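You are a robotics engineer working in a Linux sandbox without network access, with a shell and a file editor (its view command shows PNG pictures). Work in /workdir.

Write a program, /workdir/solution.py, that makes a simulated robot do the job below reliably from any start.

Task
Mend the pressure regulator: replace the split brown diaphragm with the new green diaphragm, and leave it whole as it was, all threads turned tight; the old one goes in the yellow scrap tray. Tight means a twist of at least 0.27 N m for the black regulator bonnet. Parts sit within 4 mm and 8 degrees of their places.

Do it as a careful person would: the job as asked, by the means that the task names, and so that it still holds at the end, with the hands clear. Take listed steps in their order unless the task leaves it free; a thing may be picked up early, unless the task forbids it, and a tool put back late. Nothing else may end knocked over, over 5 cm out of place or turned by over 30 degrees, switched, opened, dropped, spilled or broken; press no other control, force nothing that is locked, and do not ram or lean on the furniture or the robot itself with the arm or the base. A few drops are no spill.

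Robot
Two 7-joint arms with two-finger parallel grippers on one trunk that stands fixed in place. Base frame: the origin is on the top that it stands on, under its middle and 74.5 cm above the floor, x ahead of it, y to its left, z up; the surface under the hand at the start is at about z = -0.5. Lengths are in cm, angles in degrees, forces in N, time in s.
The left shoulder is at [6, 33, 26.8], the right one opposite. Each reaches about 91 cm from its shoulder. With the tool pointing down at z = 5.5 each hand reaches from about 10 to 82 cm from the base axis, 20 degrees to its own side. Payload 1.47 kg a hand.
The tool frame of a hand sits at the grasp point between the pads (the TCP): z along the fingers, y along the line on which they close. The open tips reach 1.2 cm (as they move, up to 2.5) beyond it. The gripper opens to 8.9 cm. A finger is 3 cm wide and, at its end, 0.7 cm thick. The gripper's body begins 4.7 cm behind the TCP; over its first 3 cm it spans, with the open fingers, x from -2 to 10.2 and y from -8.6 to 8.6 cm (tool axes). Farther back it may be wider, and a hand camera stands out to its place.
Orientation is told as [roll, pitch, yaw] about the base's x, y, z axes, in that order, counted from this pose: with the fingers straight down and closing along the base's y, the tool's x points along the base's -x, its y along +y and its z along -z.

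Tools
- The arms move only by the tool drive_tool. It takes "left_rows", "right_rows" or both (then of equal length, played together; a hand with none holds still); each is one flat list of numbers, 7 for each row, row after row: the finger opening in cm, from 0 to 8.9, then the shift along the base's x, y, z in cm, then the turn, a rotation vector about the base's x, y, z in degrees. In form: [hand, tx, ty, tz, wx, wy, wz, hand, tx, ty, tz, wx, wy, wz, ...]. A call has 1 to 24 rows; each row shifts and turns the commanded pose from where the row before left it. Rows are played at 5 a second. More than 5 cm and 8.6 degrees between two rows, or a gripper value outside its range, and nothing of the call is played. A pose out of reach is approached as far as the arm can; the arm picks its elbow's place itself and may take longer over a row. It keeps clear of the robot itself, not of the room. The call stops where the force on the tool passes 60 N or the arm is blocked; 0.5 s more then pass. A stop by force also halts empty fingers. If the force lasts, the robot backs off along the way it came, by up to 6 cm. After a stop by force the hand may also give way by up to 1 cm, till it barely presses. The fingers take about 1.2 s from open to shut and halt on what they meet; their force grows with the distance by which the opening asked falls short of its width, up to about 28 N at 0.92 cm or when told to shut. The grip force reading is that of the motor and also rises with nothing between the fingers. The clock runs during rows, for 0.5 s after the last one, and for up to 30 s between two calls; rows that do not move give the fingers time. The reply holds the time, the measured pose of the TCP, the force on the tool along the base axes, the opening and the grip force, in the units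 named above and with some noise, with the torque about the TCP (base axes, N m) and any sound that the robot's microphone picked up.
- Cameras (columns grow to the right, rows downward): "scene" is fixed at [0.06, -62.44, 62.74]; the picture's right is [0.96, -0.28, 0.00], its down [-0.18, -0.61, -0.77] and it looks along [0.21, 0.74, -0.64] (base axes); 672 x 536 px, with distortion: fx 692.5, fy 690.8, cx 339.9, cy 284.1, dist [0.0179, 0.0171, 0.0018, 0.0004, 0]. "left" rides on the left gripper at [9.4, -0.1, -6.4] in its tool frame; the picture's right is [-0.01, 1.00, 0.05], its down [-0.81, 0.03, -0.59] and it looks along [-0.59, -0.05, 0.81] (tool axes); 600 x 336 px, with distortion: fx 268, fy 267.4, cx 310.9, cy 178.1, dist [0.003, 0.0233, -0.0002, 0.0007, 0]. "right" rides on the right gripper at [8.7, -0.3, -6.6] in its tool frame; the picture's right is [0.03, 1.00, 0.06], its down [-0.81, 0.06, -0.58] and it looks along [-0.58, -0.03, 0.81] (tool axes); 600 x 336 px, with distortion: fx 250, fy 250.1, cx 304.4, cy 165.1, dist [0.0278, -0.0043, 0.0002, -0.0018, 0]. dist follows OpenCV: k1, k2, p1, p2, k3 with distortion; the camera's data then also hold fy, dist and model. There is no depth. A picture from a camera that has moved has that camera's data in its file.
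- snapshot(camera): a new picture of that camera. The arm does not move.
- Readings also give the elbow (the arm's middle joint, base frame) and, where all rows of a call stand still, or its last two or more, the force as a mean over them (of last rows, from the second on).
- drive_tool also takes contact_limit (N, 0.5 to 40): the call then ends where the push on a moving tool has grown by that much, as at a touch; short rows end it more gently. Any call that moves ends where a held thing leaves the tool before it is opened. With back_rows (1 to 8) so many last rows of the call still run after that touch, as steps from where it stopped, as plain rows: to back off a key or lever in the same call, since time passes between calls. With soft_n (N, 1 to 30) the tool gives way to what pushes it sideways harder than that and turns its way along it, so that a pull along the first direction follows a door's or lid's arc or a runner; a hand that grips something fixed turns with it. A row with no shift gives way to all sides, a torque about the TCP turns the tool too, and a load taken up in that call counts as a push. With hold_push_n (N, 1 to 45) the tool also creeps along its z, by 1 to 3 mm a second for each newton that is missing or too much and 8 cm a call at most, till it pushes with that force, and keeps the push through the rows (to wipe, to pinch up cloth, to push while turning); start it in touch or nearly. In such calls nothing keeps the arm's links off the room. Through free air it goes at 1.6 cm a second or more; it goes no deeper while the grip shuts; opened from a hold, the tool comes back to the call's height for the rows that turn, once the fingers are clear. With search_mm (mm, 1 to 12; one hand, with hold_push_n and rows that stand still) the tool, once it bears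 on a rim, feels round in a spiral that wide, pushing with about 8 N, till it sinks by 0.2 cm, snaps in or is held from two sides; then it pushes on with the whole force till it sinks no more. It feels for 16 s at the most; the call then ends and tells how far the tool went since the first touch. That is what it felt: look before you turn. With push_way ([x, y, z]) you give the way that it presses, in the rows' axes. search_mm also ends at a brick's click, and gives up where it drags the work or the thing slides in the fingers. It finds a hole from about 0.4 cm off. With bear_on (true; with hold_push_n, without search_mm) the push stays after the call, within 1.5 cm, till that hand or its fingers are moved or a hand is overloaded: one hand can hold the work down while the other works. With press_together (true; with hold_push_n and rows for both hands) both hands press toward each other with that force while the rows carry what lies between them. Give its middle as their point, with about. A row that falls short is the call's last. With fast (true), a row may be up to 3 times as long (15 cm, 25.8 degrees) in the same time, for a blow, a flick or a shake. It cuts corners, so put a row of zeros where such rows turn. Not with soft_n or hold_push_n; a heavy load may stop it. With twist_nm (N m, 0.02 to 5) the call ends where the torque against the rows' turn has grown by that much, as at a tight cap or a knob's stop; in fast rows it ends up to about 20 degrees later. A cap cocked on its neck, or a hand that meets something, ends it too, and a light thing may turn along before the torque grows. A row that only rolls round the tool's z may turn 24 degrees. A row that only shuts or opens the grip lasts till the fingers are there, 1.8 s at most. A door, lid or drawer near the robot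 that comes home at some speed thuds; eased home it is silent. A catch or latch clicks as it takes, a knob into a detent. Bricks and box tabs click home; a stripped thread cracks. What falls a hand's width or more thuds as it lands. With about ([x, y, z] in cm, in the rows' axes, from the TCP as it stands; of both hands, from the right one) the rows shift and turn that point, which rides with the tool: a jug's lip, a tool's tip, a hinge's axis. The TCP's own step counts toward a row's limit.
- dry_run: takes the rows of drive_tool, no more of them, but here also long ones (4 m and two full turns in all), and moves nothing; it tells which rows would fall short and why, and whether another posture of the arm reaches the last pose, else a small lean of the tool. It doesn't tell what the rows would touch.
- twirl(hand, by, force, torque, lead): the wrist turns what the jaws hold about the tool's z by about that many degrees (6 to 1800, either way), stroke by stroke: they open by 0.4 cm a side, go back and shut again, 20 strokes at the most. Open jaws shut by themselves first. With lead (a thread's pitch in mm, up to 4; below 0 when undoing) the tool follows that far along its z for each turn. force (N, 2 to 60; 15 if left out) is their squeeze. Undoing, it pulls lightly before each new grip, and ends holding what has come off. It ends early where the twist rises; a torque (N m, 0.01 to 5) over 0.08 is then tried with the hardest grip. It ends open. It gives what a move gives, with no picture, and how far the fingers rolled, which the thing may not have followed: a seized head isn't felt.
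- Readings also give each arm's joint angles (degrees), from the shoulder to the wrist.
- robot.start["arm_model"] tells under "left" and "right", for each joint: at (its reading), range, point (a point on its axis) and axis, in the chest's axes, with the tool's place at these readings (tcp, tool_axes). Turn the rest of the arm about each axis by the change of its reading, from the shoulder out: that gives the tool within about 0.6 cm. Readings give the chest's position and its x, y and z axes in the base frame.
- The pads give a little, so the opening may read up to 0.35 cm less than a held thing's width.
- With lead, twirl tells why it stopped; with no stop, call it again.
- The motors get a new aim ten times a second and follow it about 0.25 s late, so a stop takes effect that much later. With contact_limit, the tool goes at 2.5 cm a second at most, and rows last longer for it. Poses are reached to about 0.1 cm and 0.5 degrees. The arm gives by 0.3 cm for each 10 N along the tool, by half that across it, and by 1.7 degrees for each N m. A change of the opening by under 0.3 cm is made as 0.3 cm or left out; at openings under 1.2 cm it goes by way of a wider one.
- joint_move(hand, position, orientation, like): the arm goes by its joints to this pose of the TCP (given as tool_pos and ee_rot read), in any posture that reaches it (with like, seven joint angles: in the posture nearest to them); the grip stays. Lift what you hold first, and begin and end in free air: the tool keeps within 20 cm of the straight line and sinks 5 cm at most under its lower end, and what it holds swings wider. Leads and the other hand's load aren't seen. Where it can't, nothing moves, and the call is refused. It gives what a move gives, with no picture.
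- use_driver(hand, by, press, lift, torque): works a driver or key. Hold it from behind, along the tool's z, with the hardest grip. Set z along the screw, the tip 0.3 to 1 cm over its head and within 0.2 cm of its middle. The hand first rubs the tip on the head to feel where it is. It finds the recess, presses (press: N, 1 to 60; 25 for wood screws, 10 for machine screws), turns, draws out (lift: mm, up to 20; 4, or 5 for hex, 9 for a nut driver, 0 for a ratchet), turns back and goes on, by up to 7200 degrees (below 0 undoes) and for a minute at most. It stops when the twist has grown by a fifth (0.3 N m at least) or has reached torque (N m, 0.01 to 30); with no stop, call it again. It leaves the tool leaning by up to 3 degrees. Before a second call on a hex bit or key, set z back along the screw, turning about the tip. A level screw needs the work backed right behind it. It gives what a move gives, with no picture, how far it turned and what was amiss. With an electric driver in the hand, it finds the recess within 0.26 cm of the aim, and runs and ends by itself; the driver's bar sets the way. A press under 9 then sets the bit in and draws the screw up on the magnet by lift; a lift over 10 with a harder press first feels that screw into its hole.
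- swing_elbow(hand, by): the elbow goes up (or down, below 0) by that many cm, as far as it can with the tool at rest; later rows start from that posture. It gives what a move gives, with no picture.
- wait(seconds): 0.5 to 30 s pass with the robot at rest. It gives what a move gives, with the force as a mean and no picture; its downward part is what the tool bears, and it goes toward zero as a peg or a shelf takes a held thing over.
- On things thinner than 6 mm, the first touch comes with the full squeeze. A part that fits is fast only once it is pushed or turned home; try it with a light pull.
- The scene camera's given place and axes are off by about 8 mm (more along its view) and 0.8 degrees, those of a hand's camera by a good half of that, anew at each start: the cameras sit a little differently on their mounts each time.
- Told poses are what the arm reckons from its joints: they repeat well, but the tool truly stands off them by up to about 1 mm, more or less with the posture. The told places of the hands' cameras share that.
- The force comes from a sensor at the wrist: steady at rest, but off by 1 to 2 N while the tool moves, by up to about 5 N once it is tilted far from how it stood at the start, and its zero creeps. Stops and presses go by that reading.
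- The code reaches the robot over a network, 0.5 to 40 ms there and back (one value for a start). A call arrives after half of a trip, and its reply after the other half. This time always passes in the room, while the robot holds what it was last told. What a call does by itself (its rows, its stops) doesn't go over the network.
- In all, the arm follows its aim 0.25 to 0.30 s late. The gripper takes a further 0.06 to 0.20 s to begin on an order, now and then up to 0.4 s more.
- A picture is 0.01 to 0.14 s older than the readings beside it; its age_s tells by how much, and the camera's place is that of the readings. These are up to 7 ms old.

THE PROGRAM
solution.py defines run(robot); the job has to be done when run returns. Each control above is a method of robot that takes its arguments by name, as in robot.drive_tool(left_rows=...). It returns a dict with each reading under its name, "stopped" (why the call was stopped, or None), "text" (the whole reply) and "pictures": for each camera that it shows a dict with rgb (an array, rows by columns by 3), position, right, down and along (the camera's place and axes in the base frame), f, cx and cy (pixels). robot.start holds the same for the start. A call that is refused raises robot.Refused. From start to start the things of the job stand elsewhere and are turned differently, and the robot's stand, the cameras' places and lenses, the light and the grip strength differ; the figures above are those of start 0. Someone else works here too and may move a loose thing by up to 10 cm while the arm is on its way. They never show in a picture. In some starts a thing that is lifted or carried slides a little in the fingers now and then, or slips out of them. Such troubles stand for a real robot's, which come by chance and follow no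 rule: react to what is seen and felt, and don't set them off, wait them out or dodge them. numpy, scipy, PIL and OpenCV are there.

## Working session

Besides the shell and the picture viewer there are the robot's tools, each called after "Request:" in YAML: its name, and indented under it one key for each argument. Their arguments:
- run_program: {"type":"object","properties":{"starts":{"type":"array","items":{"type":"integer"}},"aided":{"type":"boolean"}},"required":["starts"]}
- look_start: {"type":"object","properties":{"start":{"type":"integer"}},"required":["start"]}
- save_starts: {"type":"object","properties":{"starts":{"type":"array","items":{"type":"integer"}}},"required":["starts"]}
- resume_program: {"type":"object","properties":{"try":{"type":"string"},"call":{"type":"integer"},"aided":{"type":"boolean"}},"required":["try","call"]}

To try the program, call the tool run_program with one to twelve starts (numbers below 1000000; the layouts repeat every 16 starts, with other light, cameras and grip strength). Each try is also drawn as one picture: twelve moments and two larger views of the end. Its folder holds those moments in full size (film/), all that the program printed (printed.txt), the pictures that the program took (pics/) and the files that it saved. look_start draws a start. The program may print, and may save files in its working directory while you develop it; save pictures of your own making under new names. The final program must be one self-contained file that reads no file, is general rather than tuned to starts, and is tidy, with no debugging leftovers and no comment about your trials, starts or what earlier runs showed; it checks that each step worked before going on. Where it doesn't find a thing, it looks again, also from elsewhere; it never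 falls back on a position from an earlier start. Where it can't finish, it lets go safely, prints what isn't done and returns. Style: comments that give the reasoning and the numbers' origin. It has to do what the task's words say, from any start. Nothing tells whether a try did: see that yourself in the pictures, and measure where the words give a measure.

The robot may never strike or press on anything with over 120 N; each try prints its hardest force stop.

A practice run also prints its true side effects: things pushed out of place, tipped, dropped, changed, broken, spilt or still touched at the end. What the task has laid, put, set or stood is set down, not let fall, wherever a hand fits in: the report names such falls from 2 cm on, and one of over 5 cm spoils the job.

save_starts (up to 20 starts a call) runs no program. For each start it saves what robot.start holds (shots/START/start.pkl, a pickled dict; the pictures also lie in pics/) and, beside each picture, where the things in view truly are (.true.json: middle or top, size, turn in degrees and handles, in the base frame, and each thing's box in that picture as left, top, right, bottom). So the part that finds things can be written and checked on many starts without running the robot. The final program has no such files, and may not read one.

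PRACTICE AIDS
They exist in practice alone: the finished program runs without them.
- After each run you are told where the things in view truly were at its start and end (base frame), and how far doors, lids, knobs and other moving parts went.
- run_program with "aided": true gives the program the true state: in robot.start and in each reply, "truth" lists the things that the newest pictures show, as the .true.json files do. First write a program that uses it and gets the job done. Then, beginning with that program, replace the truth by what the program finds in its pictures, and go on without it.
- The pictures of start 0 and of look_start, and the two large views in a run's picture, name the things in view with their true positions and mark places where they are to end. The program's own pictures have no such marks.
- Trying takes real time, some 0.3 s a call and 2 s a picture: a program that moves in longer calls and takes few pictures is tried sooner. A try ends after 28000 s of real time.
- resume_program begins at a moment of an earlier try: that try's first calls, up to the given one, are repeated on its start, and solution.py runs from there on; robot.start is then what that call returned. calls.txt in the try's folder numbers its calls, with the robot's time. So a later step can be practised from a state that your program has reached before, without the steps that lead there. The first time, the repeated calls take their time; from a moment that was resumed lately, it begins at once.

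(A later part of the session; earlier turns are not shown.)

```bash
cd /workdir; sed -n 51,96p runs/010_start0/printed.txt | grep -v "gap 4.4" | cut -c1-125
```

```text
grip t 226.4 p [29.08, 20.21, 5.91] r [0.0, 0.0, 0.0] F [0.0, -0.3, 0.3] T [0.05, 0.03, -0.01] gap 3.51 gf 27.7 J7 -101.9 
down t 235.4 p [29.26, 6.3, 11.56] r [0.0, -0.1, 0.0] F [0.5, 0.1, 0.4] T [0.0, -0.01, 0.01] gap 3.51 gf 28.1 J7 -117.2 STOP
    > stopped in row 22 (right hand): the force on the tool changed by as much as was asked; the commanded pose now lies on t
      * black regulator  [29.0, 6.3, 8.9] -86.0 0 [5.2, 12.6]
pre t 236.2 p [29.26, 6.31, 11.56] r [0.0, -0.1, 0.0] F [-0.2, -0.5, 2.1] T [-0.03, -0.01, 0.0] gap 3.51 gf 27.7 J7 -117.2 
roll t 239.8 p [29.23, 6.28, 11.46] r [0.4, 0.0, 179.9] F [-0.8, -0.4, -0.4] T [-0.06, 0.03, 0.0] gap 3.51 gf 27.5 J7 61.6 
      * black regulator  [29.5, 6.3, 8.8] 94.0 1 [5.0, 12.6]
grip t 245.1 p [29.23, 6.21, 11.46] r [0.1, 0.1, 0.2] F [0.0, -1.7, 0.8] T [-0.06, 0.03, 0.0] gap 3.51 gf 28.2 J7 -117.2 
pre t 245.9 p [29.23, 6.22, 11.46] r [0.1, 0.1, 0.2] F [-1.2, -4.5, 3.3] T [-0.02, 0.05, 0.0] gap 3.51 gf 28.4 J7 -117.2 
roll t 249.6 p [29.27, 6.19, 11.37] r [0.1, 0.1, -180.0] F [2.4, -0.5, -0.2] T [0.01, 0.02, 0.03] gap 3.51 gf 27.7 J7 61.6 
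      * black regulator  [29.2, 6.2, 8.3] -86.0 0 [4.6, 12.0]
grip t 255.2 p [29.27, 6.2, 11.48] r [0.1, 0.2, 0.1] F [-0.2, -1.4, 0.4] T [-0.05, 0.0, -0.01] gap 3.51 gf 27.9 J7 -117.8 
pre t 256.0 p [29.27, 6.2, 11.48] r [0.1, 0.2, 0.1] F [-1.3, -2.9, 4.3] T [-0.05, 0.03, -0.02] gap 3.51 gf 28.4 J7 -117.8 
roll t 260.0 p [29.25, 6.23, 11.39] r [0.1, 0.2, 179.9] F [-0.6, -1.4, 2.7] T [-0.03, -0.03, 0.03] gap 3.51 gf 28.3 J7 61.6 
      * black regulator  [29.2, 6.2, 8.2] 94.0 0 [4.5, 11.9]
grip t 265.4 p [29.26, 6.22, 11.4] r [0.2, 0.2, 0.1] F [-1.2, -2.8, 1.3] T [0.01, -0.02, 0.01] gap 3.51 gf 28.2 J7 -117.4 
pre t 266.1 p [29.26, 6.22, 11.4] r [0.2, 0.2, 0.1] F [-1.6, -2.5, 4.8] T [-0.06, 0.0, 0.0] gap 3.51 gf 27.9 J7 -117.4 
roll t 269.7 p [29.24, 6.22, 11.29] r [0.2, 0.2, 179.9] F [-0.6, -1.0, 2.9] T [0.01, 0.0, 0.04] gap 3.51 gf 27.8 J7 62.0 
      * black regulator  [29.2, 6.2, 8.1] -86.0 0 [4.4, 11.8]
grip t 275.1 p [29.23, 6.21, 11.29] r [0.3, 0.2, 0.1] F [-0.1, -0.5, 0.6] T [-0.05, 0.01, -0.01] gap 3.51 gf 28.0 J7 -117.8 
pre t 275.9 p [29.23, 6.21, 11.29] r [0.3, 0.2, 0.1] F [-1.6, -3.7, 3.2] T [-0.01, 0.02, -0.01] gap 3.51 gf 27.6 J7 -117.8 
roll t 279.9 p [29.28, 6.21, 11.18] r [0.3, 0.2, 179.8] F [0.1, -0.8, 2.9] T [-0.03, 0.0, 0.03] gap 3.51 gf 27.6 J7 61.9 
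      * black regulator  [29.2, 6.2, 8.0] 93.0 0 [4.3, 11.7]
grip t 285.3 p [29.22, 6.2, 11.22] r [0.0, 0.2, 0.2] F [-0.4, -2.1, 0.5] T [-0.03, -0.03, -0.01] gap 3.51 gf 28.4 J7 -117.1 
pre t 286.1 p [29.23, 6.21, 11.22] r [0.0, 0.2, 0.2] F [-1.5, -4.5, 3.2] T [-0.03, 0.01, -0.01] gap 3.51 gf 27.8 J7 -117.1 
roll t 289.7 p [29.28, 6.24, 11.13] r [0.0, 0.3, 179.9] F [2.0, -1.7, 2.0] T [-0.01, 0.02, 0.03] gap 3.51 gf 27.9 J7 61.9 
      * black regulator  [29.2, 6.2, 7.9] -87.0 0 [4.2, 11.6]
grip t 295.8 p [29.25, 6.21, 11.14] r [0.1, 0.3, 0.2] F [0.1, -1.0, 0.4] T [-0.04, 0.03, -0.01] gap 3.51 gf 27.6 J7 -117.8 
pre t 296.6 p [29.25, 6.21, 11.14] r [0.1, 0.3, 0.2] F [-0.6, -1.3, 2.7] T [-0.04, 0.0, -0.02] gap 3.51 gf 27.9 J7 -117.8 
roll t 298.3 p [29.24, 6.21, 11.11] r [0.1, 0.3, -49.9] F [-0.8, -0.2, 0.2] T [0.04, 0.01, -0.22] gap 3.51 gf 27.7 J7 -68.2 S
      * black regulator  [29.2, 6.2, 7.9] -137.0 0 [4.2, 11.6]
    > stopped in row 6 (right hand): the torque grew by the amount asked; the commanded pose is now the measured one
tight t 299.1 p [29.24, 6.21, 11.11] r [0.1, 0.3, -52.1] F [0.5, -0.2, 0.0] T [-0.02, 0.06, 0.22] gap 3.51 gf 27.6 J7 -65.9 
      * black regulator  [29.2, 6.2, 7.9] -139.0 0 [4.2, 11.6]
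rest t 300.3 p [29.24, 6.21, 11.11] r [0.1, 0.3, -52.2] F [0.1, -0.3, 0.1] T [0.01, 0.01, 0.22] gap 3.51 gf 27.6 J7 -65.9 
tight t 301.1 p [29.24, 6.21, 11.11] r [0.1, 0.3, -55.1] F [0.2, -0.4, -0.2] T [0.02, 0.0, 0.25] gap 3.51 gf 27.8 J7 -62.9 
      * black regulator  [29.2, 6.2, 7.9] -142.0 0 [4.2, 11.6]
rest t 302.2 p [29.24, 6.21, 11.11] r [0.1, 0.3, -55.1] F [0.1, -0.2, 0.0] T [0.0, -0.01, 0.24] gap 3.51 gf 27.2 J7 -62.9 
tight t 303.0 p [29.24, 6.21, 11.11] r [0.1, 0.3, -58.2] F [0.2, -0.5, -0.1] T [0.03, -0.01, 0.29] gap 3.51 gf 27.7 J7 -59.9 
      * black regulator  [29.2, 6.2, 7.9] -145.0 0 [4.2, 11.6]
```

```bash
cd /workdir; cat > lib1.py <<'E'
import numpy as np, pickle
from scipy.spatial.transform import Rotation as Rot
BASE={'left':np.array([6.,33.]),'right':np.array([6.,-33.])}
def ori(roll=0,pitch=0,yaw=0): return Rot.from_euler('xyz',[roll,pitch,yaw],degrees=True)
def wrap(a): return (a+180)%360-180
def tip(g): return 1.2+np.sqrt(5.5**2-(g/2-0.9)**2)-4.204
KEYS={'bonnet':'bonnet','cap':'adjusting cap','seat':'spring seat','bearing':'bearing','spring':'range spring','ring':'slip ring','old':'brown','new':'green dia','tray':'tray','leaflet':'leaflet'}
T={};SHOTS=[];LOG=[]
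class Arm:
    def __init__(s,robot,side):
        s.r=robot;s.side=side;s.held=None;s.rel=None;s.sync(robot.start);s.g=8.9
    def sync(s,rep):
        s.last=rep;k=s.side
        s.p=np.array(rep[k+'_tool_pos'],float);s.R=ori(*rep[k+'_ee_rot']);s.yaw=rep[k+'_ee_rot'][2]
        s.F=np.array(rep[k+'_wrist_force']);s.T=np.array(rep[k+'_wrist_torque']);s.gap=rep[k+'_finger_gap'];s.J=rep[k+'_joint angles']
        s.note(rep)
        for ln in rep['text'].split('\n'):
            if ln.startswith('heard') or (ln.startswith('stopped') and 'as was asked' not in ln and 'amount asked' not in ln): print('  >',rep['time'],ln[:150])
        return rep
    def note(s,rep):
        for t in rep.get('truth',[]) or []:
            for k,n in KEYS.items():
                if n in t['name'] and 'centre' in t:
                    c=np.array(t['centre'])
                    if k==s.held:
                        rel=s.R.inv().apply(c-s.p)
                        if s.rel is None or np.abs(rel-s.rel[0]).max()>.14 or abs(t['tilt']-s.rel[1])>1:
                            print('  REL' if s.rel is None else '  SLIDE',s.last['time'],k,rel.round(2),t['tilt'],'gap',s.gap,'p',s.p);s.rel=(rel,t['tilt'])
                    elif k in T and not(s.held,k) in(('bonnet','cap'),('seat','bearing')) and (np.abs(c-T[k]['centre']).max()>.25 or abs(t['tilt']-T[k]['tilt'])>3):
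                        print('  MOVED',s.last['time'],k,T[k]['centre'],'->',t['centre'],t['tilt'],'tool',s.p)
                    T[k]=t
    def show(s,tag=''):
        print(tag,'t',s.last['time'],'p',s.p,'yaw',s.yaw,'F',s.F,'T',s.T,'gap',s.gap,'J',np.round(s.J).astype(int))
    def rows(s,rows,**kw):
        while rows:
            rep=s.sync(s.r.drive_tool(**{s.side+'_rows':[float(v) for row in rows[:24] for v in row]},**kw));rows=rows[24:]
            if rep['stopped']:break
        return rep
    def bearing(s,p):
        d=np.array(p[:2])-BASE[s.side];return np.degrees(np.arctan2(d[1],d[0]))
    def go(s,p=None,yaw=None,pitch=0,roll=0,g=None,step=4.,**kw):
        p=s.p if p is None else np.array(p,float);yaw=s.yaw if yaw is None else yaw
        if g is not None: s.g=g
        sg=1 if s.side=='right' else -1
        dy=wrap(yaw-s.yaw);j=s.J[6]+sg*(wrap(s.bearing(p)-s.bearing(s.p))-dy)
        dy+=sg*(j-wrap(j))
        e0=np.array(s.last[s.side+'_ee_rot']);e1=np.array([roll,pitch,e0[2]+dy])
        d=p-s.p
        n=int(max(1,np.ceil(np.linalg.norm(d)/step),np.ceil(np.abs(e1-e0).sum()/8.4)))
        Rs=[ori(*(e0+(e1-e0)*i/n)) for i in range(n+1)]
        rep=s.rows([[s.g,*(d/n),*(Rs[i+1]*Rs[i].inv()).as_rotvec(degrees=True)] for i in range(n)],**kw)
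        if not rep['stopped'] and np.linalg.norm(s.p-p)>.5: s.show('SHORT of %s'%p)
        return rep
    def settle(s,p,yaw=None):
        for i in range(4):
            s.go(p,yaw)
            if np.linalg.norm((s.p-p)[:2])<.03 and abs(s.p[2]-p[2])<.06: break
    def grip(s,g):
        s.g=g;return s.rows([[g,0,0,0,0,0,0]])
    def shift(s,d,**kw): return s.rows([[s.g,*d,0,0,0]],**kw)
    def roll(s,deg,step=24,**kw):
        n=int(np.ceil(abs(deg)/step));return s.rows([[s.g,0,0,0,0,0,deg/n]]*n,**kw)
    def pic(s,tag,cam=None):
        cam=cam or s.side
        rep=s.r.snapshot(camera=cam);s.note(rep)
        SHOTS.append(dict(tag=tag,cam=cam,pic=rep['pictures'][cam],p=s.p.copy(),rot=s.last[s.side+'_ee_rot'],gap=s.gap,truth=rep.get('truth'),T=dict(T),t=s.last['time']))
def save(): pickle.dump(SHOTS,open('shots.pkl','wb'))
E
cat lib1.py - > solution.py <<'E'
def C(k): return np.array(T[k]['centre'],float)
def hand_discs(xy,yaw,h,gap):
    c,s=np.cos(np.radians(yaw)),np.sin(np.radians(yaw));out=[]
    for x,y,r,b in [(0,gap/2+.5,1.8,-2.5),(0,-gap/2-.5,1.8,-2.5),(0,gap/2+2.5,2,1.),(0,-gap/2-2.5,2,1.),(0,3,4.2,4.7),(0,-3,4.2,4.7),(-6,0,2.5,4.7),(-9.2,0,2.8,4.5)]:
        out.append((xy[0]+c*x-s*y,xy[1]+s*x+c*y,r,h+b))
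    return np.array(out)
def clearance(obs,xy,yaw,h,gap):
    H=hand_discs(xy,yaw,h,gap);O=np.array(obs)
    d=np.hypot(H[:,None,0]-O[:,0],H[:,None,1]-O[:,1])-H[:,None,2]-O[:,2]
    return np.maximum(d,2*(H[:,None,3]-O[:,3])).min()
def run(robot):
    try: job(robot)
    finally: save()
def job(robot):
    a=Arm(robot,'right');l=Arm(robot,'left');a.show('R');l.show('L')
    for h in (l,a): h.go([*h.p[:2],max(h.p[2],37)])
    l.go([30,30,37],yaw=l.yaw,pitch=30);l.pic('survey');l.show('L')
    l.go([22,58,38],yaw=90);l.show('L')
    for y in (-25,5):
        a.go([30,y,37],yaw=-10,pitch=30);a.pic('survey');a.show('R')
    a.pic('survey','scene')
    print({k:t['centre'] for k,t in T.items()})
    A=C('cap')[:2];z0=T['leaflet']['foot_top_z'][0];s=(T['cap']['foot_top_z'][1]-z0)/12.9
    Z=lambda h:z0+h*s
    Y0=min(0,a.bearing(A)-45)
    top=Z(12.9)
    for dx,dy,dz,dyaw,pitch,roll in [(0,0,9,0,0,0),(0,0,3.5,0,0,0),(0,0,3.5,-90,0,0),(0,0,3.5,-180,0,0),(0,5,9,-180,0,0),(0,-5,9,-90,0,0),(0,0,5,0,-20,0),(3,0,5,0,20,0)]:
        d=ori(0,0,Y0+dyaw).apply([dx,dy,dz])
        a.go(np.r_[A,top]+d,Y0+dyaw,pitch,roll);a.pic('calib')
    th=np.radians(T['leaflet']['yaw']+90);ex=np.array([np.cos(th),np.sin(th)]);ey=np.array([-ex[1],ex[0]])
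    fixed=[(0,0,7.5,99),(*BASE['left'],11,99),(*BASE['right'],11,99),(*A,4.5*s,5*s),(*A,2,12*s)]+[(*(A+u*ey*s+v*ex*s),2.5,4) for u in(-6,-3,3,6) for v in (-2.5,2.5)]
    W,D,_=T['leaflet']['size']
    fixed+=[(*(C('leaflet')[:2]+ey*u+ex*(v-D/2+1)),1.5,(v+1)*1.75) for u in np.linspace(-W/2+1,W/2-1,20) for v in range(0,16,2)]
    parked={}
    def obstacles(but=None):
        o=list(fixed)
        if but!='tray':o.append((*C('tray')[:2],7,2.4))
        if but!='new':o.append((*C('new')[:2],3.5,1.7))
        for k,(xy,yaw) in parked.items():
            if k!=but:o.append((*C(k)[:2],2.8 if k=='bonnet' else 2,9.3 if k=='bonnet' else 3.8))
        return o
    def best_yaw(h,xy,hh,gap,but):
        sg=1 if h.side=='right' else -1
        c=[(min(clearance(obstacles(but),xy,h.bearing(xy)-sg*psi,hh,gap),2.5)-abs(psi-60)/300,h.bearing(xy)-sg*psi) for psi in range(30,331,15)]
        return max(c)
    def spot(k):
        best=None
        for x in np.arange(12,50,2.):
            for y in np.arange(A[1]-20,A[1]+21,2.):
                xy=np.array([x,y]);r=np.linalg.norm(xy-BASE['right'])
                if not 24<r<64 or (y>0 and x<16):continue
                O=np.array(obstacles());room=(np.hypot(O[:,0]-x,O[:,1]-y)-O[:,2]).min()
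                if room<4 or (k=='bonnet' and min(np.linalg.norm(xy-C('new')[:2]),np.linalg.norm(xy-C('tray')[:2]))<12):continue
                c,yaw=best_yaw(a,xy,2.8,5.5,None);sc=c-np.linalg.norm(xy-A)*.15
                if best is None or sc>best[0]:best=(sc,xy,yaw)
        print('spot',k,best);return best[1:]
    HI=Z(12.9)+4.5
    def take(h,k):
        h.grip(0);h.held=k;h.rel=None;h.pic('grip '+k)
    def let(h,k,g):
        h.held=None;h.grip(g);h.pic('let '+k)
    def check(h,k):
        if h.gap<.6:
            h.held=None;h.show('LOST '+k);h.pic('lost '+k);h.go([*h.p[:2],25],g=8);h.pic('lost '+k);h.pic('lost','scene');print(T[k]);raise StopIteration
    def setdown(h,k,xy,yaw,z,g):
        h.go([*xy,h.p[2]],yaw);check(h,k);h.go([*xy,z+1.2],yaw);check(h,k);h.pic('over park '+k)
        h.go([*xy,z-.6],yaw,step=.2,contact_limit=2.5);h.show('down '+k);let(h,k,g);h.go([*xy,HI],yaw)
    def fetch(h,k,w,dz):
        for i in range(3):
            xy=C(k)[:2];yaw=best_yaw(h,xy,dz,w+2,k)[1]
            h.go([*h.p[:2],max(HI,h.p[2])]);h.go([*xy,HI],yaw,g=w+2);h.pic('far '+k)
            h.go([*xy,z0+dz+4],yaw);h.pic('near '+k)
            if np.linalg.norm(C(k)[:2]-xy)>.3:continue
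            h.go([*xy,z0+dz],yaw,step=.5,contact_limit=4);h.pic('at '+k)
            if np.linalg.norm(C(k)[:2]-xy)>.3:continue
            h.settle(np.r_[C(k)[:2],z0+dz],yaw);break
        take(h,k);h.show('took '+k)
    try:
        zb=Z(8.6)+tip(3.5*s)
        a.go([*A,top+4],Y0,g=3.5*s+1.4);a.settle(np.r_[A,zb],Y0);a.pic('at bonnet')
        for k in range(7):
            a.roll(-240);a.grip(0)
            if k==0:a.show('grip bonnet s=%.3f'%s)
            a.shift([0,0,.2]);rep=a.roll(240,twist_nm=1.2)
            if k>=3:
                z=a.p[2];a.rows([[0,0,0,.2,0,0,0]]+[[0]*7]*2)
                if a.F[2]>-2.6: break
                a.shift([0,0,-.2])
            a.shift([0,0,-.1]);a.grip(3.5*s+1)
        a.show('free after %d'%k);a.held='bonnet';a.rel=None;a.pic('grip bonnet')
        P={'bonnet':(3.5,8.6,4.7),'seat':(2.24,9.1,8.4),'spring':(1.92,7.3,5.65),'ring':(3.68,5.9,5.5),'old':(1.1,5.9,5.3),'new':(1.1,5.9,5.3)}
        CLEAR={'bonnet':11.8,'seat':9.0,'spring':6.85,'ring':6.85,'old':5.7,'new':5.7}
        for k in('bonnet','seat','spring','ring','old'):
            w,zt,zf=P[k];w*=s;dz=(zt-zf)*s+tip(w)
            if k!='bonnet':
                a.go([*A,HI],Y0,g=w+1.6);a.pic('far stack '+k);a.settle(np.r_[A,Z(zf)+dz],Y0);a.pic('at stack '+k);take(a,k);a.show('took '+k)
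            a.go([*A,Z(CLEAR[k])+1.2+dz],Y0,step=1);check(a,k);a.pic('lifted '+k)
            if k=='old':
                a.pic('tray');xy=C('tray')[:2];setdown(a,k,xy,best_yaw(a,xy,dz,3,'tray')[1],z0+.4+dz,w+1.2)
            else:
                parked[k]=spot(k);setdown(a,k,*parked[k],z0+dz,w+1.6)
        n=C('new')[:2]
        if n[1]>5 and n[0]<12 or np.linalg.norm(n-BASE['right'])>66:
            xy,_=spot('new');a.go([30,-25,30],-30)
            w,zt,zf=P['new'];dz=(zt-zf)*s+tip(w)
            l.go([30,33,30],60);l.go([22,15,25],20);l.show('L')
            fetch(l,'new',w,dz);l.go([*l.p[:2],HI]);l.go([18,15,HI],30);setdown(l,'new',xy,best_yaw(l,xy,dz,3,'new')[1],z0+dz,3);l.go([30,33,30],60);l.go([22,58,38],90)
        for k in('new','ring','spring','seat','bonnet'):
            w,zt,zf=P[k];w*=s;dz=(zt-zf)*s+tip(w)
            fetch(a,k,w,dz);parked.pop(k,0)
            z=Z(CLEAR[k])+1.2+dz
            a.go([*a.p[:2],max(z,z0+10.5+dz if k!='bonnet' else 0)]);check(a,k);a.go([*A,a.p[2]],Y0);check(a,k);a.settle(np.r_[A,z-.6],Y0);check(a,k);a.pic('over stack '+k)
            xy=A-(C(k)[:2]-a.p[:2]) if np.linalg.norm(C(k)[:2]-A)>.15 else A
            a.settle(np.r_[xy,z-.8],Y0)
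            a.go([*xy,Z(zf)+dz-.5],Y0,step=.4 if k=='bonnet' else .15,contact_limit=3);a.show('in %s miss %.2f'%(k,a.p[2]-Z(zf)-dz));a.pic('in '+k)
            if k!='bonnet':
                let(a,k,w+1.4);a.go([*A,HI],Y0);a.pic('done '+k);print('   placed',k,(C(k)[:2]-A).round(2),round(T[k]['foot_top_z'][0]-Z(zf),2),T[k]['tilt'])
        a.held=None
        for k in range(8):
            a.shift([0,0,-.2]);rep=a.roll(-240,step=16,twist_nm=.15)
            if rep['stopped']: break
            a.shift([0,0,.1]);a.grip(3.5*s+1);a.roll(240);a.grip(0)
        a.show('snug %d'%k);tq=[]
        for k in range(20):
            a.rows([[0,0,0,0,0,0,-2]]+[[0]*7]*2);tq.append(a.T[2])
            if a.T[2]>.45:break
        print('tq',*tq)
        a.grip(6);a.go([*A,HI+3],a.yaw);a.go([*A,HI+3],Y0);a.pic('end');print('END',T['bonnet'])
    except StopIteration: pass
E
cp solution.py aided1.py
```

```text
(no output)
```

Request:
run_program:
  starts: [0,1,2,3]
  aided: true

```text
start 0: the program ran to its end; ended at 348 s after 314 calls; force stops 0; side effects: none; picture: runs/011_start0/film.png
truly, at the start (base frame, cm): black regulator bonnet middle [29.2, 6.2, 7.9], turned -89.0 degrees; red adjusting cap middle [29.2, 6.2, 11.5], turned -89.0 degrees; yellow scrap tray top [27.6, -7.2, -0.1], turned -18.0 degrees; regulator leaflet middle [52.1, 1.2, 12.8], turned -86.0 degrees; yellow scrap tray middle [27.6, -7.2, 0.7], turned -18.0 degrees; red hose plug middle [31.1, 47.6, 0.2], turned -55.0 degrees; red air hose middle [20.6, 44.8, -0.1]
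truly, at the end (base frame, cm): new green diaphragm middle [29.2, 6.2, 5.6], turned 33.0 degrees; black regulator bonnet middle [29.2, 6.2, 7.9], turned -93.0 degrees; red adjusting cap middle [29.2, 6.2, 11.5], turned -93.0 degrees; split brown diaphragm middle [27.7, -7.1, 0.7], turned 6.0 degrees; yellow scrap tray top [27.6, -7.2, -0.1], turned -18.0 degrees; yellow scrap tray middle [27.6, -7.2, 0.7], turned -18.0 degrees; regulator leaflet middle [52.1, 1.2, 12.8], turned -86.0 degrees; red hose plug middle [24.8, 54.5, 0.2], turned -49.0 degrees; yellow hose plug middle [28.6, 60.7, 0.2], turned -89.0 degrees; yellow air hose middle [18.8, 63.5, -0.1]; yellow hose plug middle [28.5, 66.7, 0.2], turned -89.0 degrees; red hose plug middle [31.1, 47.6, 0.2], turned -55.0 degrees; red air hose middle [20.6, 44.8, -0.1]
ook old t 144.3 p [29.21  6.15  7.94] yaw 0.1 F [-0.2  0.2  0. ] T [-0.01 -0.03  0.  ] gap 1.12 J [  64   11   -5  131    1   39 -122]
down old t 156.3 p [27.64 -7.13  3.09] yaw 95.2 F [0.2 0.2 0.5] T [0.02 0.01 0.  ] gap 1.12 J [ 55   0  -5 156   0  23 135]
  REL 167.9 new [-0.21  0.   -2.3 ] 0 gap 1.08 p [14.6   1.95  2.6 ]
took new t 167.9 p [14.6   1.95  2.6 ] yaw 166.0 F [ 0.  -0.2  0. ] T [0.03 0.   0.  ] gap 1.08 J [ 72   5   4 152  -1  23  90]
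in new miss 0.01 t 183.4 p [29.44  6.15  7.89] yaw 0.0 F [0.  0.5 0.5] T [0. 0. 0.] gap 1.08 J [  68   11   -9  131    3   38 -123]
   placed new [0.1 0. ] 0.0 0
  REL 197.2 ring [ 0.09 -0.   -2.35] 0 gap 3.68 p [29.95 26.19  2.35]
took ring t 197.2 p [29.95 26.19  2.35] yaw -67.1 F [0.  0.2 0. ] T [-0.02  0.01  0.  ] gap 3.68 J [ 76  47 -10  83   9  51 -50]
in ring miss 0.03 t 207.7 p [29.23  6.22  7.85] yaw 0.3 F [0.1 0.2 0.5] T [-0.04  0.04  0.  ] gap 3.68 J [  63   11   -3  131    1   38 -122]
   placed ring [0.1 0. ] 0.0 0
  REL 218.8 spring [ 0.01  0.   -2.43] 0 gap 1.92 p [15.98 -9.7   3.63]
took spring t 218.8 p [15.98 -9.7   3.63] yaw 6.8 F [-0.2  0.   0.2] T [-0.01 -0.01  0.  ] gap 1.92 J [  67  -17    0  172    0   24 -120]
in spring miss 0.92 t 230.4 p [29.15  6.24 10.22] yaw 0.0 F [-0.2  0.1 -0.3] T [-0.01 -0.02 -0.01] gap 1.92 J [  62    8   -3  130    0   42 -121]
  MOVED 231.7 spring [29.2, 6.2, 7.8] -> [29.2, 6.2, 6.8] 0 tool [29.16  6.24 10.21]
   placed spring [0. 0.] -0.05 0
  REL 242.3 seat [ 0.02 -0.01 -1.47] 0 gap 2.24 p [32.01 20.22  2.67]
took seat t 242.3 p [32.01 20.22  2.67] yaw -86.4 F [-0.2  0.1  0. ] T [-0.01  0.   -0.01] gap 2.24 J [ 69  38  -6  98   5  44 -33]
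in seat miss -0.00 t 255.1 p [29.22  6.22 11.09] yaw 0.0 F [0.  0.2 0.3] T [ 0.01 -0.01 -0.01] gap 2.24 J [  56    7    4  129    0   44 -120]
   placed seat [0. 0.] 0.0 0
  REL 270.2 bonnet [-0.03  0.01 -2.59] 0 gap 3.51 p [19.93 14.09  5.89]
took bonnet t 270.2 p [19.93 14.09  5.89] yaw -16.5 F [ 0.1  0.1 -0.1] T [-0.01  0.02  0.  ] gap 3.51 J [ 62  19  11 123  -6  38 -86]
in bonnet miss 0.72 t 283.7 p [29.23  6.16 11.25] yaw 0.3 F [-0.3 -0.7 -0.5] T [ 0.09  0.01 -0.01] gap 3.51 J [  50    7    9  130   -1   44 -120]
snug 4 t 330.3 p [29.29  6.16 10.86] yaw 127.7 F [0.6 0.8 0.5] T [ 0.01  0.   -0.24] gap 3.51 J [ 63   7  -4 130   1  43 111]
tq 0.24 0.24 0.28 0.31 0.31 0.3 0.64
END {'name': 'black regulator bonnet', 'centre': [29.2, 6.2, 7.9], 'size': [5.0, 5.0, 7.4], 'yaw': -93.0, 'tilt': 0, 'foot_top_z': [4.2, 11.6]}

start 1: the program ran to its end; ended at 80 s after 62 calls; force stops 0; side effects: none; picture: runs/011_start1/film.png
truly, at the start (base frame, cm): new green diaphragm middle [26.2, -14.2, -0.1], turned 40.0 degrees; black regulator bonnet middle [20.8, 14.4, 7.9], turned -86.0 degrees; red adjusting cap middle [20.8, 14.4, 11.6], turned -86.0 degrees; yellow scrap tray top [17.3, -2.1, -0.5], turned -81.0 degrees; regulator leaflet middle [44.1, 16.4, 12.8], turned -86.0 degrees; yellow hose plug middle [17.9, 68.9, -0.2], turned -86.0 degrees; red hose plug middle [18.3, 62.4, -0.2], turned -86.0 degrees; yellow hose plug middle [17.5, 74.9, -0.2], turned -86.0 degrees; hose chart middle [42.7, 86.0, 11.5], turned -86.0 degrees; red hose plug middle [18.7, 56.4, -0.2], turned -86.0 degrees; yellow air hose middle [8.0, 71.2, -0.5]; red air hose middle [8.8, 58.8, -0.5]; yellow scrap tray middle [17.3, -2.1, 0.2], turned -81.0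 degrees
truly, at the end (base frame, cm): new green diaphragm middle [26.2, -14.2, -0.1], turned 40.0 degrees; black regulator bonnet middle [20.8, 14.4, 7.9], turned -86.0 degrees; red adjusting cap middle [20.8, 14.4, 11.6], turned -86.0 degrees; yellow scrap tray top [17.3, -2.1, -0.5], turned -81.0 degrees; yellow scrap tray middle [17.3, -2.1, 0.2], turned -81.0 degrees; regulator leaflet middle [44.1, 16.4, 12.8], turned -86.0 degrees; red hose plug middle [18.7, 56.4, -0.2], turned -86.0 degrees; red hose plug middle [18.3, 62.4, -0.2], turned -86.0 degrees; yellow hose plug middle [17.9, 68.9, -0.2], turned -86.0 degrees; red air hose middle [8.8, 58.8, -0.5]; yellow hose plug middle [17.5, 74.9, -0.2], turned -86.0 degrees; yellow air hose middle [8.0, 71.2, -0.5]
117 -168]
L t 16.3 p [22.04 58.13 38.  ] yaw 89.9 F [ 0.1  0.  -0.1] T [-0.01  0.01  0.  ] gap 8.88 J [ -10  -41  -29  121  -19   96 -125]
R t 18.6 p [ 29.97 -25.04  36.93] yaw -10.0 F [ 0.3 -0.1 -0.1] T [0.01 0.06 0.01] gap 8.88 J [  17  -20   -7  113    9  115 -158]
R t 20.8 p [29.99  5.04 37.04] yaw -10.1 F [ 0.2  0.  -0.4] T [0.01 0.07 0.  ] gap 8.88 J [  32    8   14   86   23  103 -123]
{'new': [26.2, -14.2, -0.1], 'bonnet': [20.8, 14.4, 7.9], 'cap': [20.8, 14.4, 11.6], 'leaflet': [44.1, 16.4, 12.8], 'tray': [17.3, -2.1, 0.2]}
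SHORT of [20.8 14.4 17.6] t 34.2 p [16.68 14.44 20.92] yaw -74.7 F [ 0.1 -0.4  0.1] T [0.06 0.02 0.  ] gap 8.88 J [ 60   7  19 112  -4  65 -25]
SHORT of [23.8 14.4 17.6] t 34.9 p [16.69 14.42 20.93] yaw -74.8 F [-0.1 -0.2  0. ] T [ 0.03 -0.01  0.  ] gap 8.88 J [ 60   7  19 112  -4  65 -25]
SHORT of [20.8 14.4 16.6] t 36.2 p [16.68 14.42 20.92] yaw -74.8 F [ 0.  -0.2  0. ] T [0.03 0.   0.  ] gap 5.07 J [ 60   7  19 112  -4  65 -25]
SHORT of [20.8        14.4        10.51656295] t 37.0 p [16.69 14.42 20.92] yaw -74.8 F [-0.2 -0.3  0.1] T [ 0.03 -0.02  0.  ] gap 5.07 J [ 60   7  19 112  -4  65 -25]
SHORT of [20.8        14.4        10.51656295] t 37.7 p [16.69 14.42 20.92] yaw -74.8 F [ 0.  -0.3  0. ] T [0.04 0.   0.  ] gap 5.07 J [ 60   7  19 112  -4  65 -25]
SHORT of [20.8        14.4        10.51656295] t 38.5 p [16.69 14.42 20.92] yaw -74.8 F [-0.1 -0.3  0.1] T [ 0.04 -0.02  0.  ] gap 5.07 J [ 60   7  19 112  -4  65 -25]
SHORT of [20.8        14.4        10.51656295] t 39.2 p [16.69 14.42 20.93] yaw -74.8 F [-0.1 -0.4  0.1] T [0.06 0.   0.01] gap 5.07 J [ 60   7  19 112  -4  65 -25]
grip bonnet s=1.047 t 44.7 p [16.68 14.46 20.91] yaw 45.2 F [-0.4 -0.1  0.3] T [ 0.01 -0.06  0.  ] gap 0.0 J [155  52 -98 114  52  78 176]
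free after 3 t 77.9 p [16.7  14.41 21.62] yaw -74.9 F [-0.4  0.1 -0.1] T [-0.02 -0.06  0.01] gap 0.0 J [135  12 -61 111   9  67 -34]
  REL 77.9 bonnet [  0.19   3.91 -13.77] 0 gap 0.0 p [16.7  14.41 21.62]
  SLIDE 78.7 bonnet [  0.45   3.83 -13.77] 0 gap 0.0 p [16.78 14.47 21.62]
SHORT of [20.8        14.4        19.14679551] t 78.7 p [16.78 14.47 21.62] yaw -73.4 F [-0.3 -0.1  0.1] T [ 0.01 -0.05  0.  ] gap 0.0 J [134  12 -60 111   9  66 -36]
LOST bonnet t 78.7 p [16.78 14.47 21.62] yaw -73.4 F [-0.3 -0.1  0.1] T [ 0.01 -0.05  0.  ] gap 0.0 J [134  12 -60 111   9  66 -36]
{'name': 'black regulator bonnet', 'centre': [20.8, 14.4, 7.9], 'size': [5.2, 5.2, 7.8], 'yaw': -86.0, 'tilt': 0, 'foot_top_z': [4.0, 11.8]}

start 2: the program ran to its end; ended at 335 s after 317 calls; force stops 0; side effects: none; picture: runs/011_start2/film.png
truly, at the start (base frame, cm): new green diaphragm middle [49.8, -16.7, 0.4], turned 175.0 degrees; black regulator bonnet middle [26.3, 11.0, 8.8], turned -83.0 degrees; red adjusting cap middle [26.3, 11.0, 12.8], turned -83.0 degrees; yellow scrap tray top [12.3, 2.9, 0.0], turned 82.0 degrees; regulator leaflet middle [50.9, 9.4, 13.0], turned -83.0 degrees; yellow scrap tray middle [12.3, 2.9, 0.7], turned 82.0 degrees; red hose plug middle [26.1, 49.6, 0.3], turned -84.0 degrees
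truly, at the end (base frame, cm): new green diaphragm middle [26.3, 11.0, 6.2], turned 79.0 degrees; black regulator bonnet middle [26.3, 11.0, 8.8], turned 88.0 degrees; red adjusting cap middle [26.3, 11.0, 12.8], turned 88.0 degrees; split brown diaphragm middle [12.3, 2.8, 0.8], turned 117.0 degrees; yellow scrap tray top [12.3, 3.0, 0.0], turned 82.0 degrees; yellow scrap tray middle [12.3, 3.0, 0.7], turned 82.0 degrees; regulator leaflet middle [51.4, 9.5, 13.0], turned -81.0 degrees; red hose plug middle [25.3, 56.4, 0.3], turned -81.0 degrees; yellow hose plug middle [20.6, 65.2, 0.3], turned -83.0 degrees; red hose plug middle [26.1, 49.6, 0.3], turned -84.0 degrees; red air hose middle [16.1, 51.8, -0.1]; yellow hose plug middle [19.9, 71.1, 0.3], turned -84.0 degrees; yellow air hose middle [10.6, 67.1, -0.1]
 ] T [-0.04 -0.04  0.  ] gap 1.25 J [  58   15    8  124   -3   41 -112]
down old t 152.8 p [12.3   2.85  3.1 ] yaw -160.1 F [0.2 0.1 0.4] T [-0.02  0.04  0.  ] gap 1.25 J [ 63   4  16 151  -4  24  63]
  MOVED 163.0 leaflet [50.9, 9.4, 13.0] -> [51.3, 9.5, 13.0] 0 tool [ 49.74 -16.73   2.67]
  REL 165.1 new [ 0.03  0.01 -2.25] 0 gap 1.2 p [ 49.81 -16.72   2.65]
took new t 165.1 p [ 49.81 -16.72   2.65] yaw 95.2 F [-0.2  0.3  0.1] T [-0.06 -0.02  0.01] gap 1.2 J [ 26  20  -5 129   3  31 103]
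in new miss 0.01 t 182.3 p [26.31 11.07  8.54] yaw -0.2 F [-0.2 -0.2  0.3] T [-0.01 -0.02  0.01] gap 1.2 J [  44   16   22  124   -9   42 -108]
   placed new [0. 0.] 0.02 0
  REL 193.1 ring [-0.01 -0.03 -2.24] 0 gap 4.03 p [16.01 14.94  2.34]
took ring t 193.1 p [16.01 14.94  2.34] yaw 18.0 F [-0.1 -0.1  0.1] T [ 0.01 -0.02  0.  ] gap 4.03 J [  52   26   26  123  -19   35 -106]
in ring miss 0.03 t 203.7 p [26.34 11.02  8.45] yaw -0.2 F [-0.1  0.2  0.3] T [-0.03 -0.02  0.01] gap 4.03 J [  42   16   23  124   -9   42 -108]
   placed ring [0. 0.] 0.0 0
  REL 216.6 spring [-0.04 -0.05 -2.41] 0 gap 2.13 p [24.11 -5.04  3.81]
took spring t 216.6 p [24.11 -5.04  3.81] yaw 27.1 F [-0.1  0.   0.2] T [-0.03 -0.03  0.  ] gap 2.13 J [  38   -2   19  157    2   25 -151]
in spring miss -0.08 t 228.8 p [26.37 10.99 10.01] yaw 0.2 F [-0.1  0.2  0.4] T [ 0.   -0.04  0.01] gap 2.13 J [  41   14   25  123   -9   44 -109]
   placed spring [0. 0.] -0.06 0
  REL 241.1 seat [-0.03 -0.02 -1.37] 0 gap 2.44 p [35.93  0.92  2.77]
took seat t 241.1 p [35.93  0.92  2.77] yaw -11.3 F [-0.3 -0.1 -0.1] T [-0.02 -0.03  0.01] gap 2.44 J [  32   18   16  132  -10   30 -112]
in seat miss 0.02 t 252.3 p [26.32 11.08 12.09] yaw -0.2 F [-0.3  0.1  0.2] T [-0.07 -0.04  0.02] gap 2.44 J [  38   12   28  122   -8   47 -109]
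   placed seat [0.  0.1] -0.01 0
  REL 263.6 bonnet [ 0.03 -0.02 -2.68] 0 gap 3.85 p [33.94 21.1   6.28]
took bonnet t 263.6 p [33.94 21.1   6.28] yaw 17.6 F [-0.1 -0.1 -0.1] T [0.03 0.02 0.01] gap 3.85 J [  42   40   26   92  -21   52 -122]
in bonnet miss 0.60 t 277.5 p [26.33 11.   12.03] yaw 0.2 F [-0.4 -0.3  0.5] T [-0.05 -0.06  0.02] gap 3.85 J [  35   12   32  123   -9   47 -109]
snug 4 t 321.7 p [26.28 11.04 11.62] yaw -65.5 F [-0.3 -0.3  0.4] T [-0.02 -0.05 -0.13] gap 3.77 J [ 42  12  24 123  -7  46 -44]
tq 0.25 0.26 0.28 0.27 0.26 0.33 0.66
END {'name': 'black regulator bonnet', 'centre': [26.3, 11.0, 8.8], 'size': [5.6, 5.6, 8.2], 'yaw': 88.0, 'tilt': 0, 'foot_top_z': [4.7, 12.9]}

start 3: the program ran to its end; ended at 241 s after 243 calls; force stops 0; side effects: none; picture: runs/011_start3/film.png
truly, at the start (base frame, cm): new green diaphragm middle [13.7, -2.1, -0.1], turned -147.0 degrees; black regulator bonnet middle [33.3, -11.3, 7.7], turned -91.0 degrees; red adjusting cap middle [33.3, -11.3, 11.3], turned -91.0 degrees; yellow scrap tray top [15.2, -16.7, -0.4], turned 147.0 degrees; regulator leaflet middle [54.3, -19.9, 12.0], turned -95.0 degrees; red hose plug middle [38.5, 26.5, -0.1], turned -84.0 degrees
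truly, at the end (base frame, cm): new green diaphragm middle [33.2, -11.3, 5.3], turned 42.0 degrees; white slip ring middle [33.3, -11.3, 5.3], turned -17.0 degrees; yellow range spring middle [33.2, -11.2, 6.6], turned -83.0 degrees; brass spring seat middle [33.9, -28.5, 0.2], turned -17.0 degrees; thrust bearing middle [33.9, -28.6, 0.2], turned -17.0 degrees; black regulator bonnet middle [27.9, 0.7, 2.9], turned -27.0 degrees; red adjusting cap middle [27.9, 0.7, 6.6], turned -27.0 degrees; split brown diaphragm middle [15.2, -16.6, 0.3], turned 171.0 degrees; yellow scrap tray top [15.2, -16.6, -0.4], turned 147.0 degrees; regulator leaflet middle [54.3, -19.9, 12.0], turned -95.0 degrees; yellow scrap tray middle [15.2, -16.6, 0.2], turned 147.0 degrees; yellow air hose middle [25.3, 46.3, -0.4]; yellow hose plug middle [35.1, 49.1, -0.1], turned -91.0 degrees; yellow hose plug middle [34.9, 43.1, -0.1], turned -91.0 degrees
141.6 p [ 33.3  -11.24   7.75] yaw -6.1 F [ 0.2 -0.1  0.1] T [0.   0.05 0.  ] gap 1.12 J [  88  -10  -51  152  -14   35 -125]
down old t 149.8 p [ 15.19 -16.67   2.73] yaw -104.5 F [0.4 0.  0.5] T [-0.02  0.07  0.  ] gap 1.12 J [104 -60 -74 180 -74  60  28]
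  REL 163.6 new [-0.02 -0.01 -2.46] 0 gap 1.12 p [13.69 -2.09  2.36]
took new t 163.6 p [13.69 -2.09  2.36] yaw 165.9 F [0.3 0.3 0.2] T [-0.04  0.06  0.  ] gap 1.12 J [117  -1 -41 160  -2  22  92]
in new miss 0.04 t 176.7 p [ 33.3  -11.29   7.72] yaw -6.3 F [-0.3  0.1  0.8] T [-0.03 -0.02  0.  ] gap 1.12 J [123 -63 -83 147 -69  72 -86]
   placed new [0. 0.] -0.08 0
  REL 191.7 ring [-0.04 -0.01 -2.31] 0 gap 3.69 p [39.87  2.78  2.01]
took ring t 191.7 p [39.87  2.78  2.01] yaw -148.6 F [0.1 0.2 0.6] T [-0.02  0.03  0.01] gap 3.69 J [ 169  -46 -119  119  -55   50   52]
in ring miss 0.04 t 204.0 p [ 33.47 -11.24   7.64] yaw -6.6 F [ 0.3  0.2 -0.2] T [-0.03  0.06  0.  ] gap 3.69 J [123 -66 -83 146 -70  74 -85]
   placed ring [0.1 0. ] 0.01 1
  REL 216.2 spring [-0.07  0.01 -2.49] 0 gap 1.96 p [22.07 -7.28  3.39]
took spring t 216.2 p [22.07 -7.28  3.39] yaw 27.7 F [ 0.1 -0.1  0.2] T [0.01 0.02 0.  ] gap 1.96 J [137 -64 -88 156 -77  68 -98]
  SLIDE 218.9 spring [-0.09  0.01 -2.65] 0 gap 1.88 p [ 33.38 -11.3   13.85]
in spring miss 0.05 t 225.8 p [ 33.3  -11.2    9.16] yaw -6.7 F [0.3 0.  0.4] T [0.01 0.06 0.  ] gap 1.88 J [122 -64 -80 146 -67  74 -86]
   placed spring [-0.1  0.1] -0.04 0
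  REL 238.6 seat [ 0.07  0.04 -1.49] 0 gap 2.24 p [ 35.92 -27.17   2.39]
took seat t 238.6 p [ 35.92 -27.17   2.39] yaw -49.4 F [0.1 0.  0.1] T [0.   0.02 0.  ] gap 2.24 J [ 91 -70 -90 155 -82  72 -66]
  SLIDE 239.9 seat [ -0.31  -2.44 -12.71] 101 gap 0.0 p [ 35.95 -27.17  12.91]
  > 239.9 stopped in row 3 (right hand): the held thing left the tool; the commanded pose is now the measured one
LOST seat t 239.9 p [ 35.95 -27.17  12.91] yaw -49.3 F [0.1 0.  0.2] T [-0.01  0.02 -0.01] gap 0.0 J [ 86 -71 -68 152 -62  83 -70]
  MOVED 239.9 seat [33.9, -28.5, 0.2] -> [33.8, -28.5, 0.2] 105 tool [ 35.95 -27.17  12.91]
  MOVED 239.9 bearing [33.8, -28.5, 0.2] -> [33.8, -28.6, 0.2] 105 tool [ 35.95 -27.17  12.91]
  MOVED 241.4 seat [33.8, -28.5, 0.2] -> [33.9, -28.5, 0.2] 101 tool [ 35.92 -27.2   24.97]
  MOVED 241.4 bearing [33.8, -28.6, 0.2] -> [33.9, -28.6, 0.2] 101 tool [ 35.92 -27.2   24.97]
{'name': 'brass spring seat', 'centre': [33.9, -28.5, 0.2], 'size': [2.3, 2.3, 3.5], 'yaw': -17.0, 'tilt': 101, 'foot_top_z': [-1.7, 2.0]}
```

```bash
cd /workdir; head -8 runs/011_start1/printed.txt | cut -c1-170; grep -n " 3[0-5]\.[0-9] s" runs/011_start1/calls.txt; grep -h "SLIDE\|MOVED\|SHORT\|  > " runs/011_start[023]/printed.txt | cut -c1-150; cat lib1.py - > solution.py <<'E'
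def run(robot):
    a=Arm(robot,'right');a.show()
    def dry(rows):
        r=robot.dry_run(right_rows=[float(v) for x in rows for v in x]);print(rows[0],len(rows),{k:v for k,v in r.items() if k not in('truth','pictures','text')} if 0 else r['text'][:420])
        return r
    r=dry([[8.9,1,0,-.8,0,-2,7]]*3);print(list(r.keys()))
    dry([[8.9,1,0,0,0,0,0]]*3)
    dry([[8.9,0,0,0,0,0,7]]*3)
    dry([[8.9,0,0,2,0,0,0]]*3)
    a.shift([3,0,0]);a.show()
    a.sync(robot.swing_elbow(hand='right',by=20));a.show();print(a.last['right_elbow'],a.last['stopped'])
E
```

```text
R t 0.0 p [46.16  2.7  30.71] yaw 0.1 F [0. 0. 0.] T [0. 0. 0.] gap 8.88 J [  33   12   10   90   -2   79 -137]
L t 0.0 p [23.71 68.92 36.39] yaw 0.0 F [-0.1  0.  -0.1] T [ 0.   -0.01  0.  ] gap 8.88 J [-96 -17  27 110   8  85 109]
L t 12.7 p [29.83 29.87 37.  ] yaw 0.0 F [-0.2 -0.8  0. ] T [ 0.11 -0.03 -0.05] gap 8.88 J [  28  -21  -18  112    0  117 -168]
L t 16.3 p [22.04 58.13 38.  ] yaw 89.9 F [ 0.1  0.  -0.1] T [-0.01  0.01  0.  ] gap 8.88 J [ -10  -41  -29  121  -19   96 -125]
R t 18.6 p [ 29.97 -25.04  36.93] yaw -10.0 F [ 0.3 -0.1 -0.1] T [0.01 0.06 0.01] gap 8.88 J [  17  -20   -7  113    9  115 -158]
R t 20.8 p [29.99  5.04 37.04] yaw -10.1 F [ 0.2  0.  -0.4] T [0.01 0.07 0.  ] gap 8.88 J [  32    8   14   86   23  103 -123]
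{'new': [26.2, -14.2, -0.1], 'bonnet': [20.8, 14.4, 7.9], 'cap': [20.8, 14.4, 11.6], 'leaflet': [44.1, 16.4, 12.8], 'tray': [17.3, -2.1, 0.2]}
SHORT of [20.8 14.4 17.6] t 34.2 p [16.68 14.44 20.92] yaw -74.7 F [ 0.1 -0.4  0.1] T [0.06 0.02 0.  ] gap 8.88 J [ 60   7  19 112  -4  65 -25]
20:20 30.2 s drive_tool
21:21 30.2 s snapshot
22:22 33.0 s drive_tool
23:23 33.0 s snapshot
24:24 34.2 s drive_tool
25:25 34.2 s snapshot
26:26 34.9 s drive_tool
27:27 35.0 s snapshot
  MOVED 231.7 spring [29.2, 6.2, 7.8] -> [29.2, 6.2, 6.8] 0 tool [29.16  6.24 10.21]
  MOVED 163.0 leaflet [50.9, 9.4, 13.0] -> [51.3, 9.5, 13.0] 0 tool [ 49.74 -16.73   2.67]
  SLIDE 218.9 spring [-0.09  0.01 -2.65] 0 gap 1.88 p [ 33.38 -11.3   13.85]
  SLIDE 239.9 seat [ -0.31  -2.44 -12.71] 101 gap 0.0 p [ 35.95 -27.17  12.91]
  > 239.9 stopped in row 3 (right hand): the held thing left the tool; the commanded pose is now the measured one
  MOVED 239.9 seat [33.9, -28.5, 0.2] -> [33.8, -28.5, 0.2] 105 tool [ 35.95 -27.17  12.91]
  MOVED 239.9 bearing [33.8, -28.5, 0.2] -> [33.8, -28.6, 0.2] 105 tool [ 35.95 -27.17  12.91]
  MOVED 241.4 seat [33.8, -28.5, 0.2] -> [33.9, -28.5, 0.2] 101 tool [ 35.92 -27.2   24.97]
  MOVED 241.4 bearing [33.8, -28.6, 0.2] -> [33.9, -28.6, 0.2] 101 tool [ 35.92 -27.2   24.97]
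```

Request:
resume_program:
  try: "011_start1"
  call: 24

```text
start 1: the program ran to its end; ended at 36 s after 6 calls; force stops 0; side effects: none; picture: runs/012_start1/film.png
truly, at the start (base frame, cm): new green diaphragm middle [26.2, -14.2, -0.1], turned 40.0 degrees; black regulator bonnet middle [20.8, 14.4, 7.9], turned -86.0 degrees; red adjusting cap middle [20.8, 14.4, 11.6], turned -86.0 degrees; yellow scrap tray top [17.3, -2.1, -0.5], turned -81.0 degrees; regulator leaflet middle [44.1, 16.4, 12.8], turned -86.0 degrees; yellow hose plug middle [17.9, 68.9, -0.2], turned -86.0 degrees; red hose plug middle [18.3, 62.4, -0.2], turned -86.0 degrees; yellow hose plug middle [17.5, 74.9, -0.2], turned -86.0 degrees; hose chart middle [42.7, 86.0, 11.5], turned -86.0 degrees; red hose plug middle [18.7, 56.4, -0.2], turned -86.0 degrees; yellow air hose middle [8.0, 71.2, -0.5]; red air hose middle [8.8, 58.8, -0.5]; yellow scrap tray middle [17.3, -2.1, 0.2], turned -81.0 degrees
truly, at the end (base frame, cm): new green diaphragm middle [26.2, -14.2, -0.1], turned 40.0 degrees; black regulator bonnet middle [20.8, 14.4, 7.9], turned -86.0 degrees; red adjusting cap middle [20.8, 14.4, 11.6], turned -86.0 degrees; yellow scrap tray top [17.3, -2.1, -0.5], turned -81.0 degrees; yellow scrap tray middle [17.3, -2.1, 0.2], turned -81.0 degrees; regulator leaflet middle [44.1, 16.4, 12.8], turned -86.0 degrees; red hose plug middle [18.7, 56.4, -0.2], turned -86.0 degrees; red hose plug middle [18.3, 62.4, -0.2], turned -86.0 degrees; yellow hose plug middle [17.9, 68.9, -0.2], turned -86.0 degrees; red air hose middle [8.8, 58.8, -0.5]; yellow hose plug middle [17.5, 74.9, -0.2], turned -86.0 degrees; yellow air hose middle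 [8.0, 71.2, -0.5]
 t 34.2 p [16.68 14.43 20.93] yaw -74.7 F [ 0.1 -0.4  0.1] T [0.06 0.02 0.  ] gap 8.88 J [ 60   7  19 112  -4  65 -25]
[8.9, 1, 0, -0.8, 0, -2, 7] 3 right hand would fall short: row 1, 2, 3 (row 1: the arm would meet the other arm; short by 1.3 cm and 7.0 degrees; no clear posture reaches the last pose from here; it does with the tool turned by [-9.0, 12.0, -2.0] degrees about the base axes)
['stopped', 'text', 'right hand would fall short', 'pictures']
[8.9, 1, 0, 0, 0, 0, 0] 3 every row is in reach
[8.9, 0, 0, 0, 0, 0, 7] 3 right hand would fall short: row 1, 2, 3 (row 1: the arm would meet the other arm; short by 0.0 cm and 7.0 degrees; no clear posture reaches the last pose from here; it does with the tool turned by [2.0, 15.0, -1.0] degrees about the base axes)
[8.9, 0, 0, 2, 0, 0, 0] 3 every row is in reach
 t 35.0 p [19.7  14.44 20.97] yaw -74.7 F [-0.2  0.2  0. ] T [-0.04 -0.03  0.  ] gap 8.88 J [ 58   8  18 110  -4  65 -28]
 t 35.8 p [19.7  14.42 20.93] yaw -74.8 F [-0.2  0.   0.2] T [-0.01 -0.02 -0.01] gap 8.88 J [ 58   8  18 110  -4  65 -28]
[9.51, -24.5, 55.1] None
```

```bash
cd /workdir; python3 - <<'E'
import pickle,numpy as np
from PIL import Image
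S=pickle.load(open('runs/011_start3/shots.pkl','rb'))
print([s['tag'] for s in S][-6:])
ims=[Image.fromarray(s['pic']['rgb']) for s in S[:3]+S[-3:-1]]
S1=pickle.load(open('runs/011_start1/shots.pkl','rb'))
M=Image.new('RGB',(1800,672))
for k,i in enumerate(ims): M.paste(i.rotate(180),(600*(k%3),336*(k//3)))
M.paste(Image.fromarray(S1[-1]['pic']['rgb']).resize((421,336)),(1200,336))
M.save('pics/m1.png')
E
```

```text
['near seat', 'at seat', 'grip seat', 'lost seat', 'lost seat', 'lost']
```

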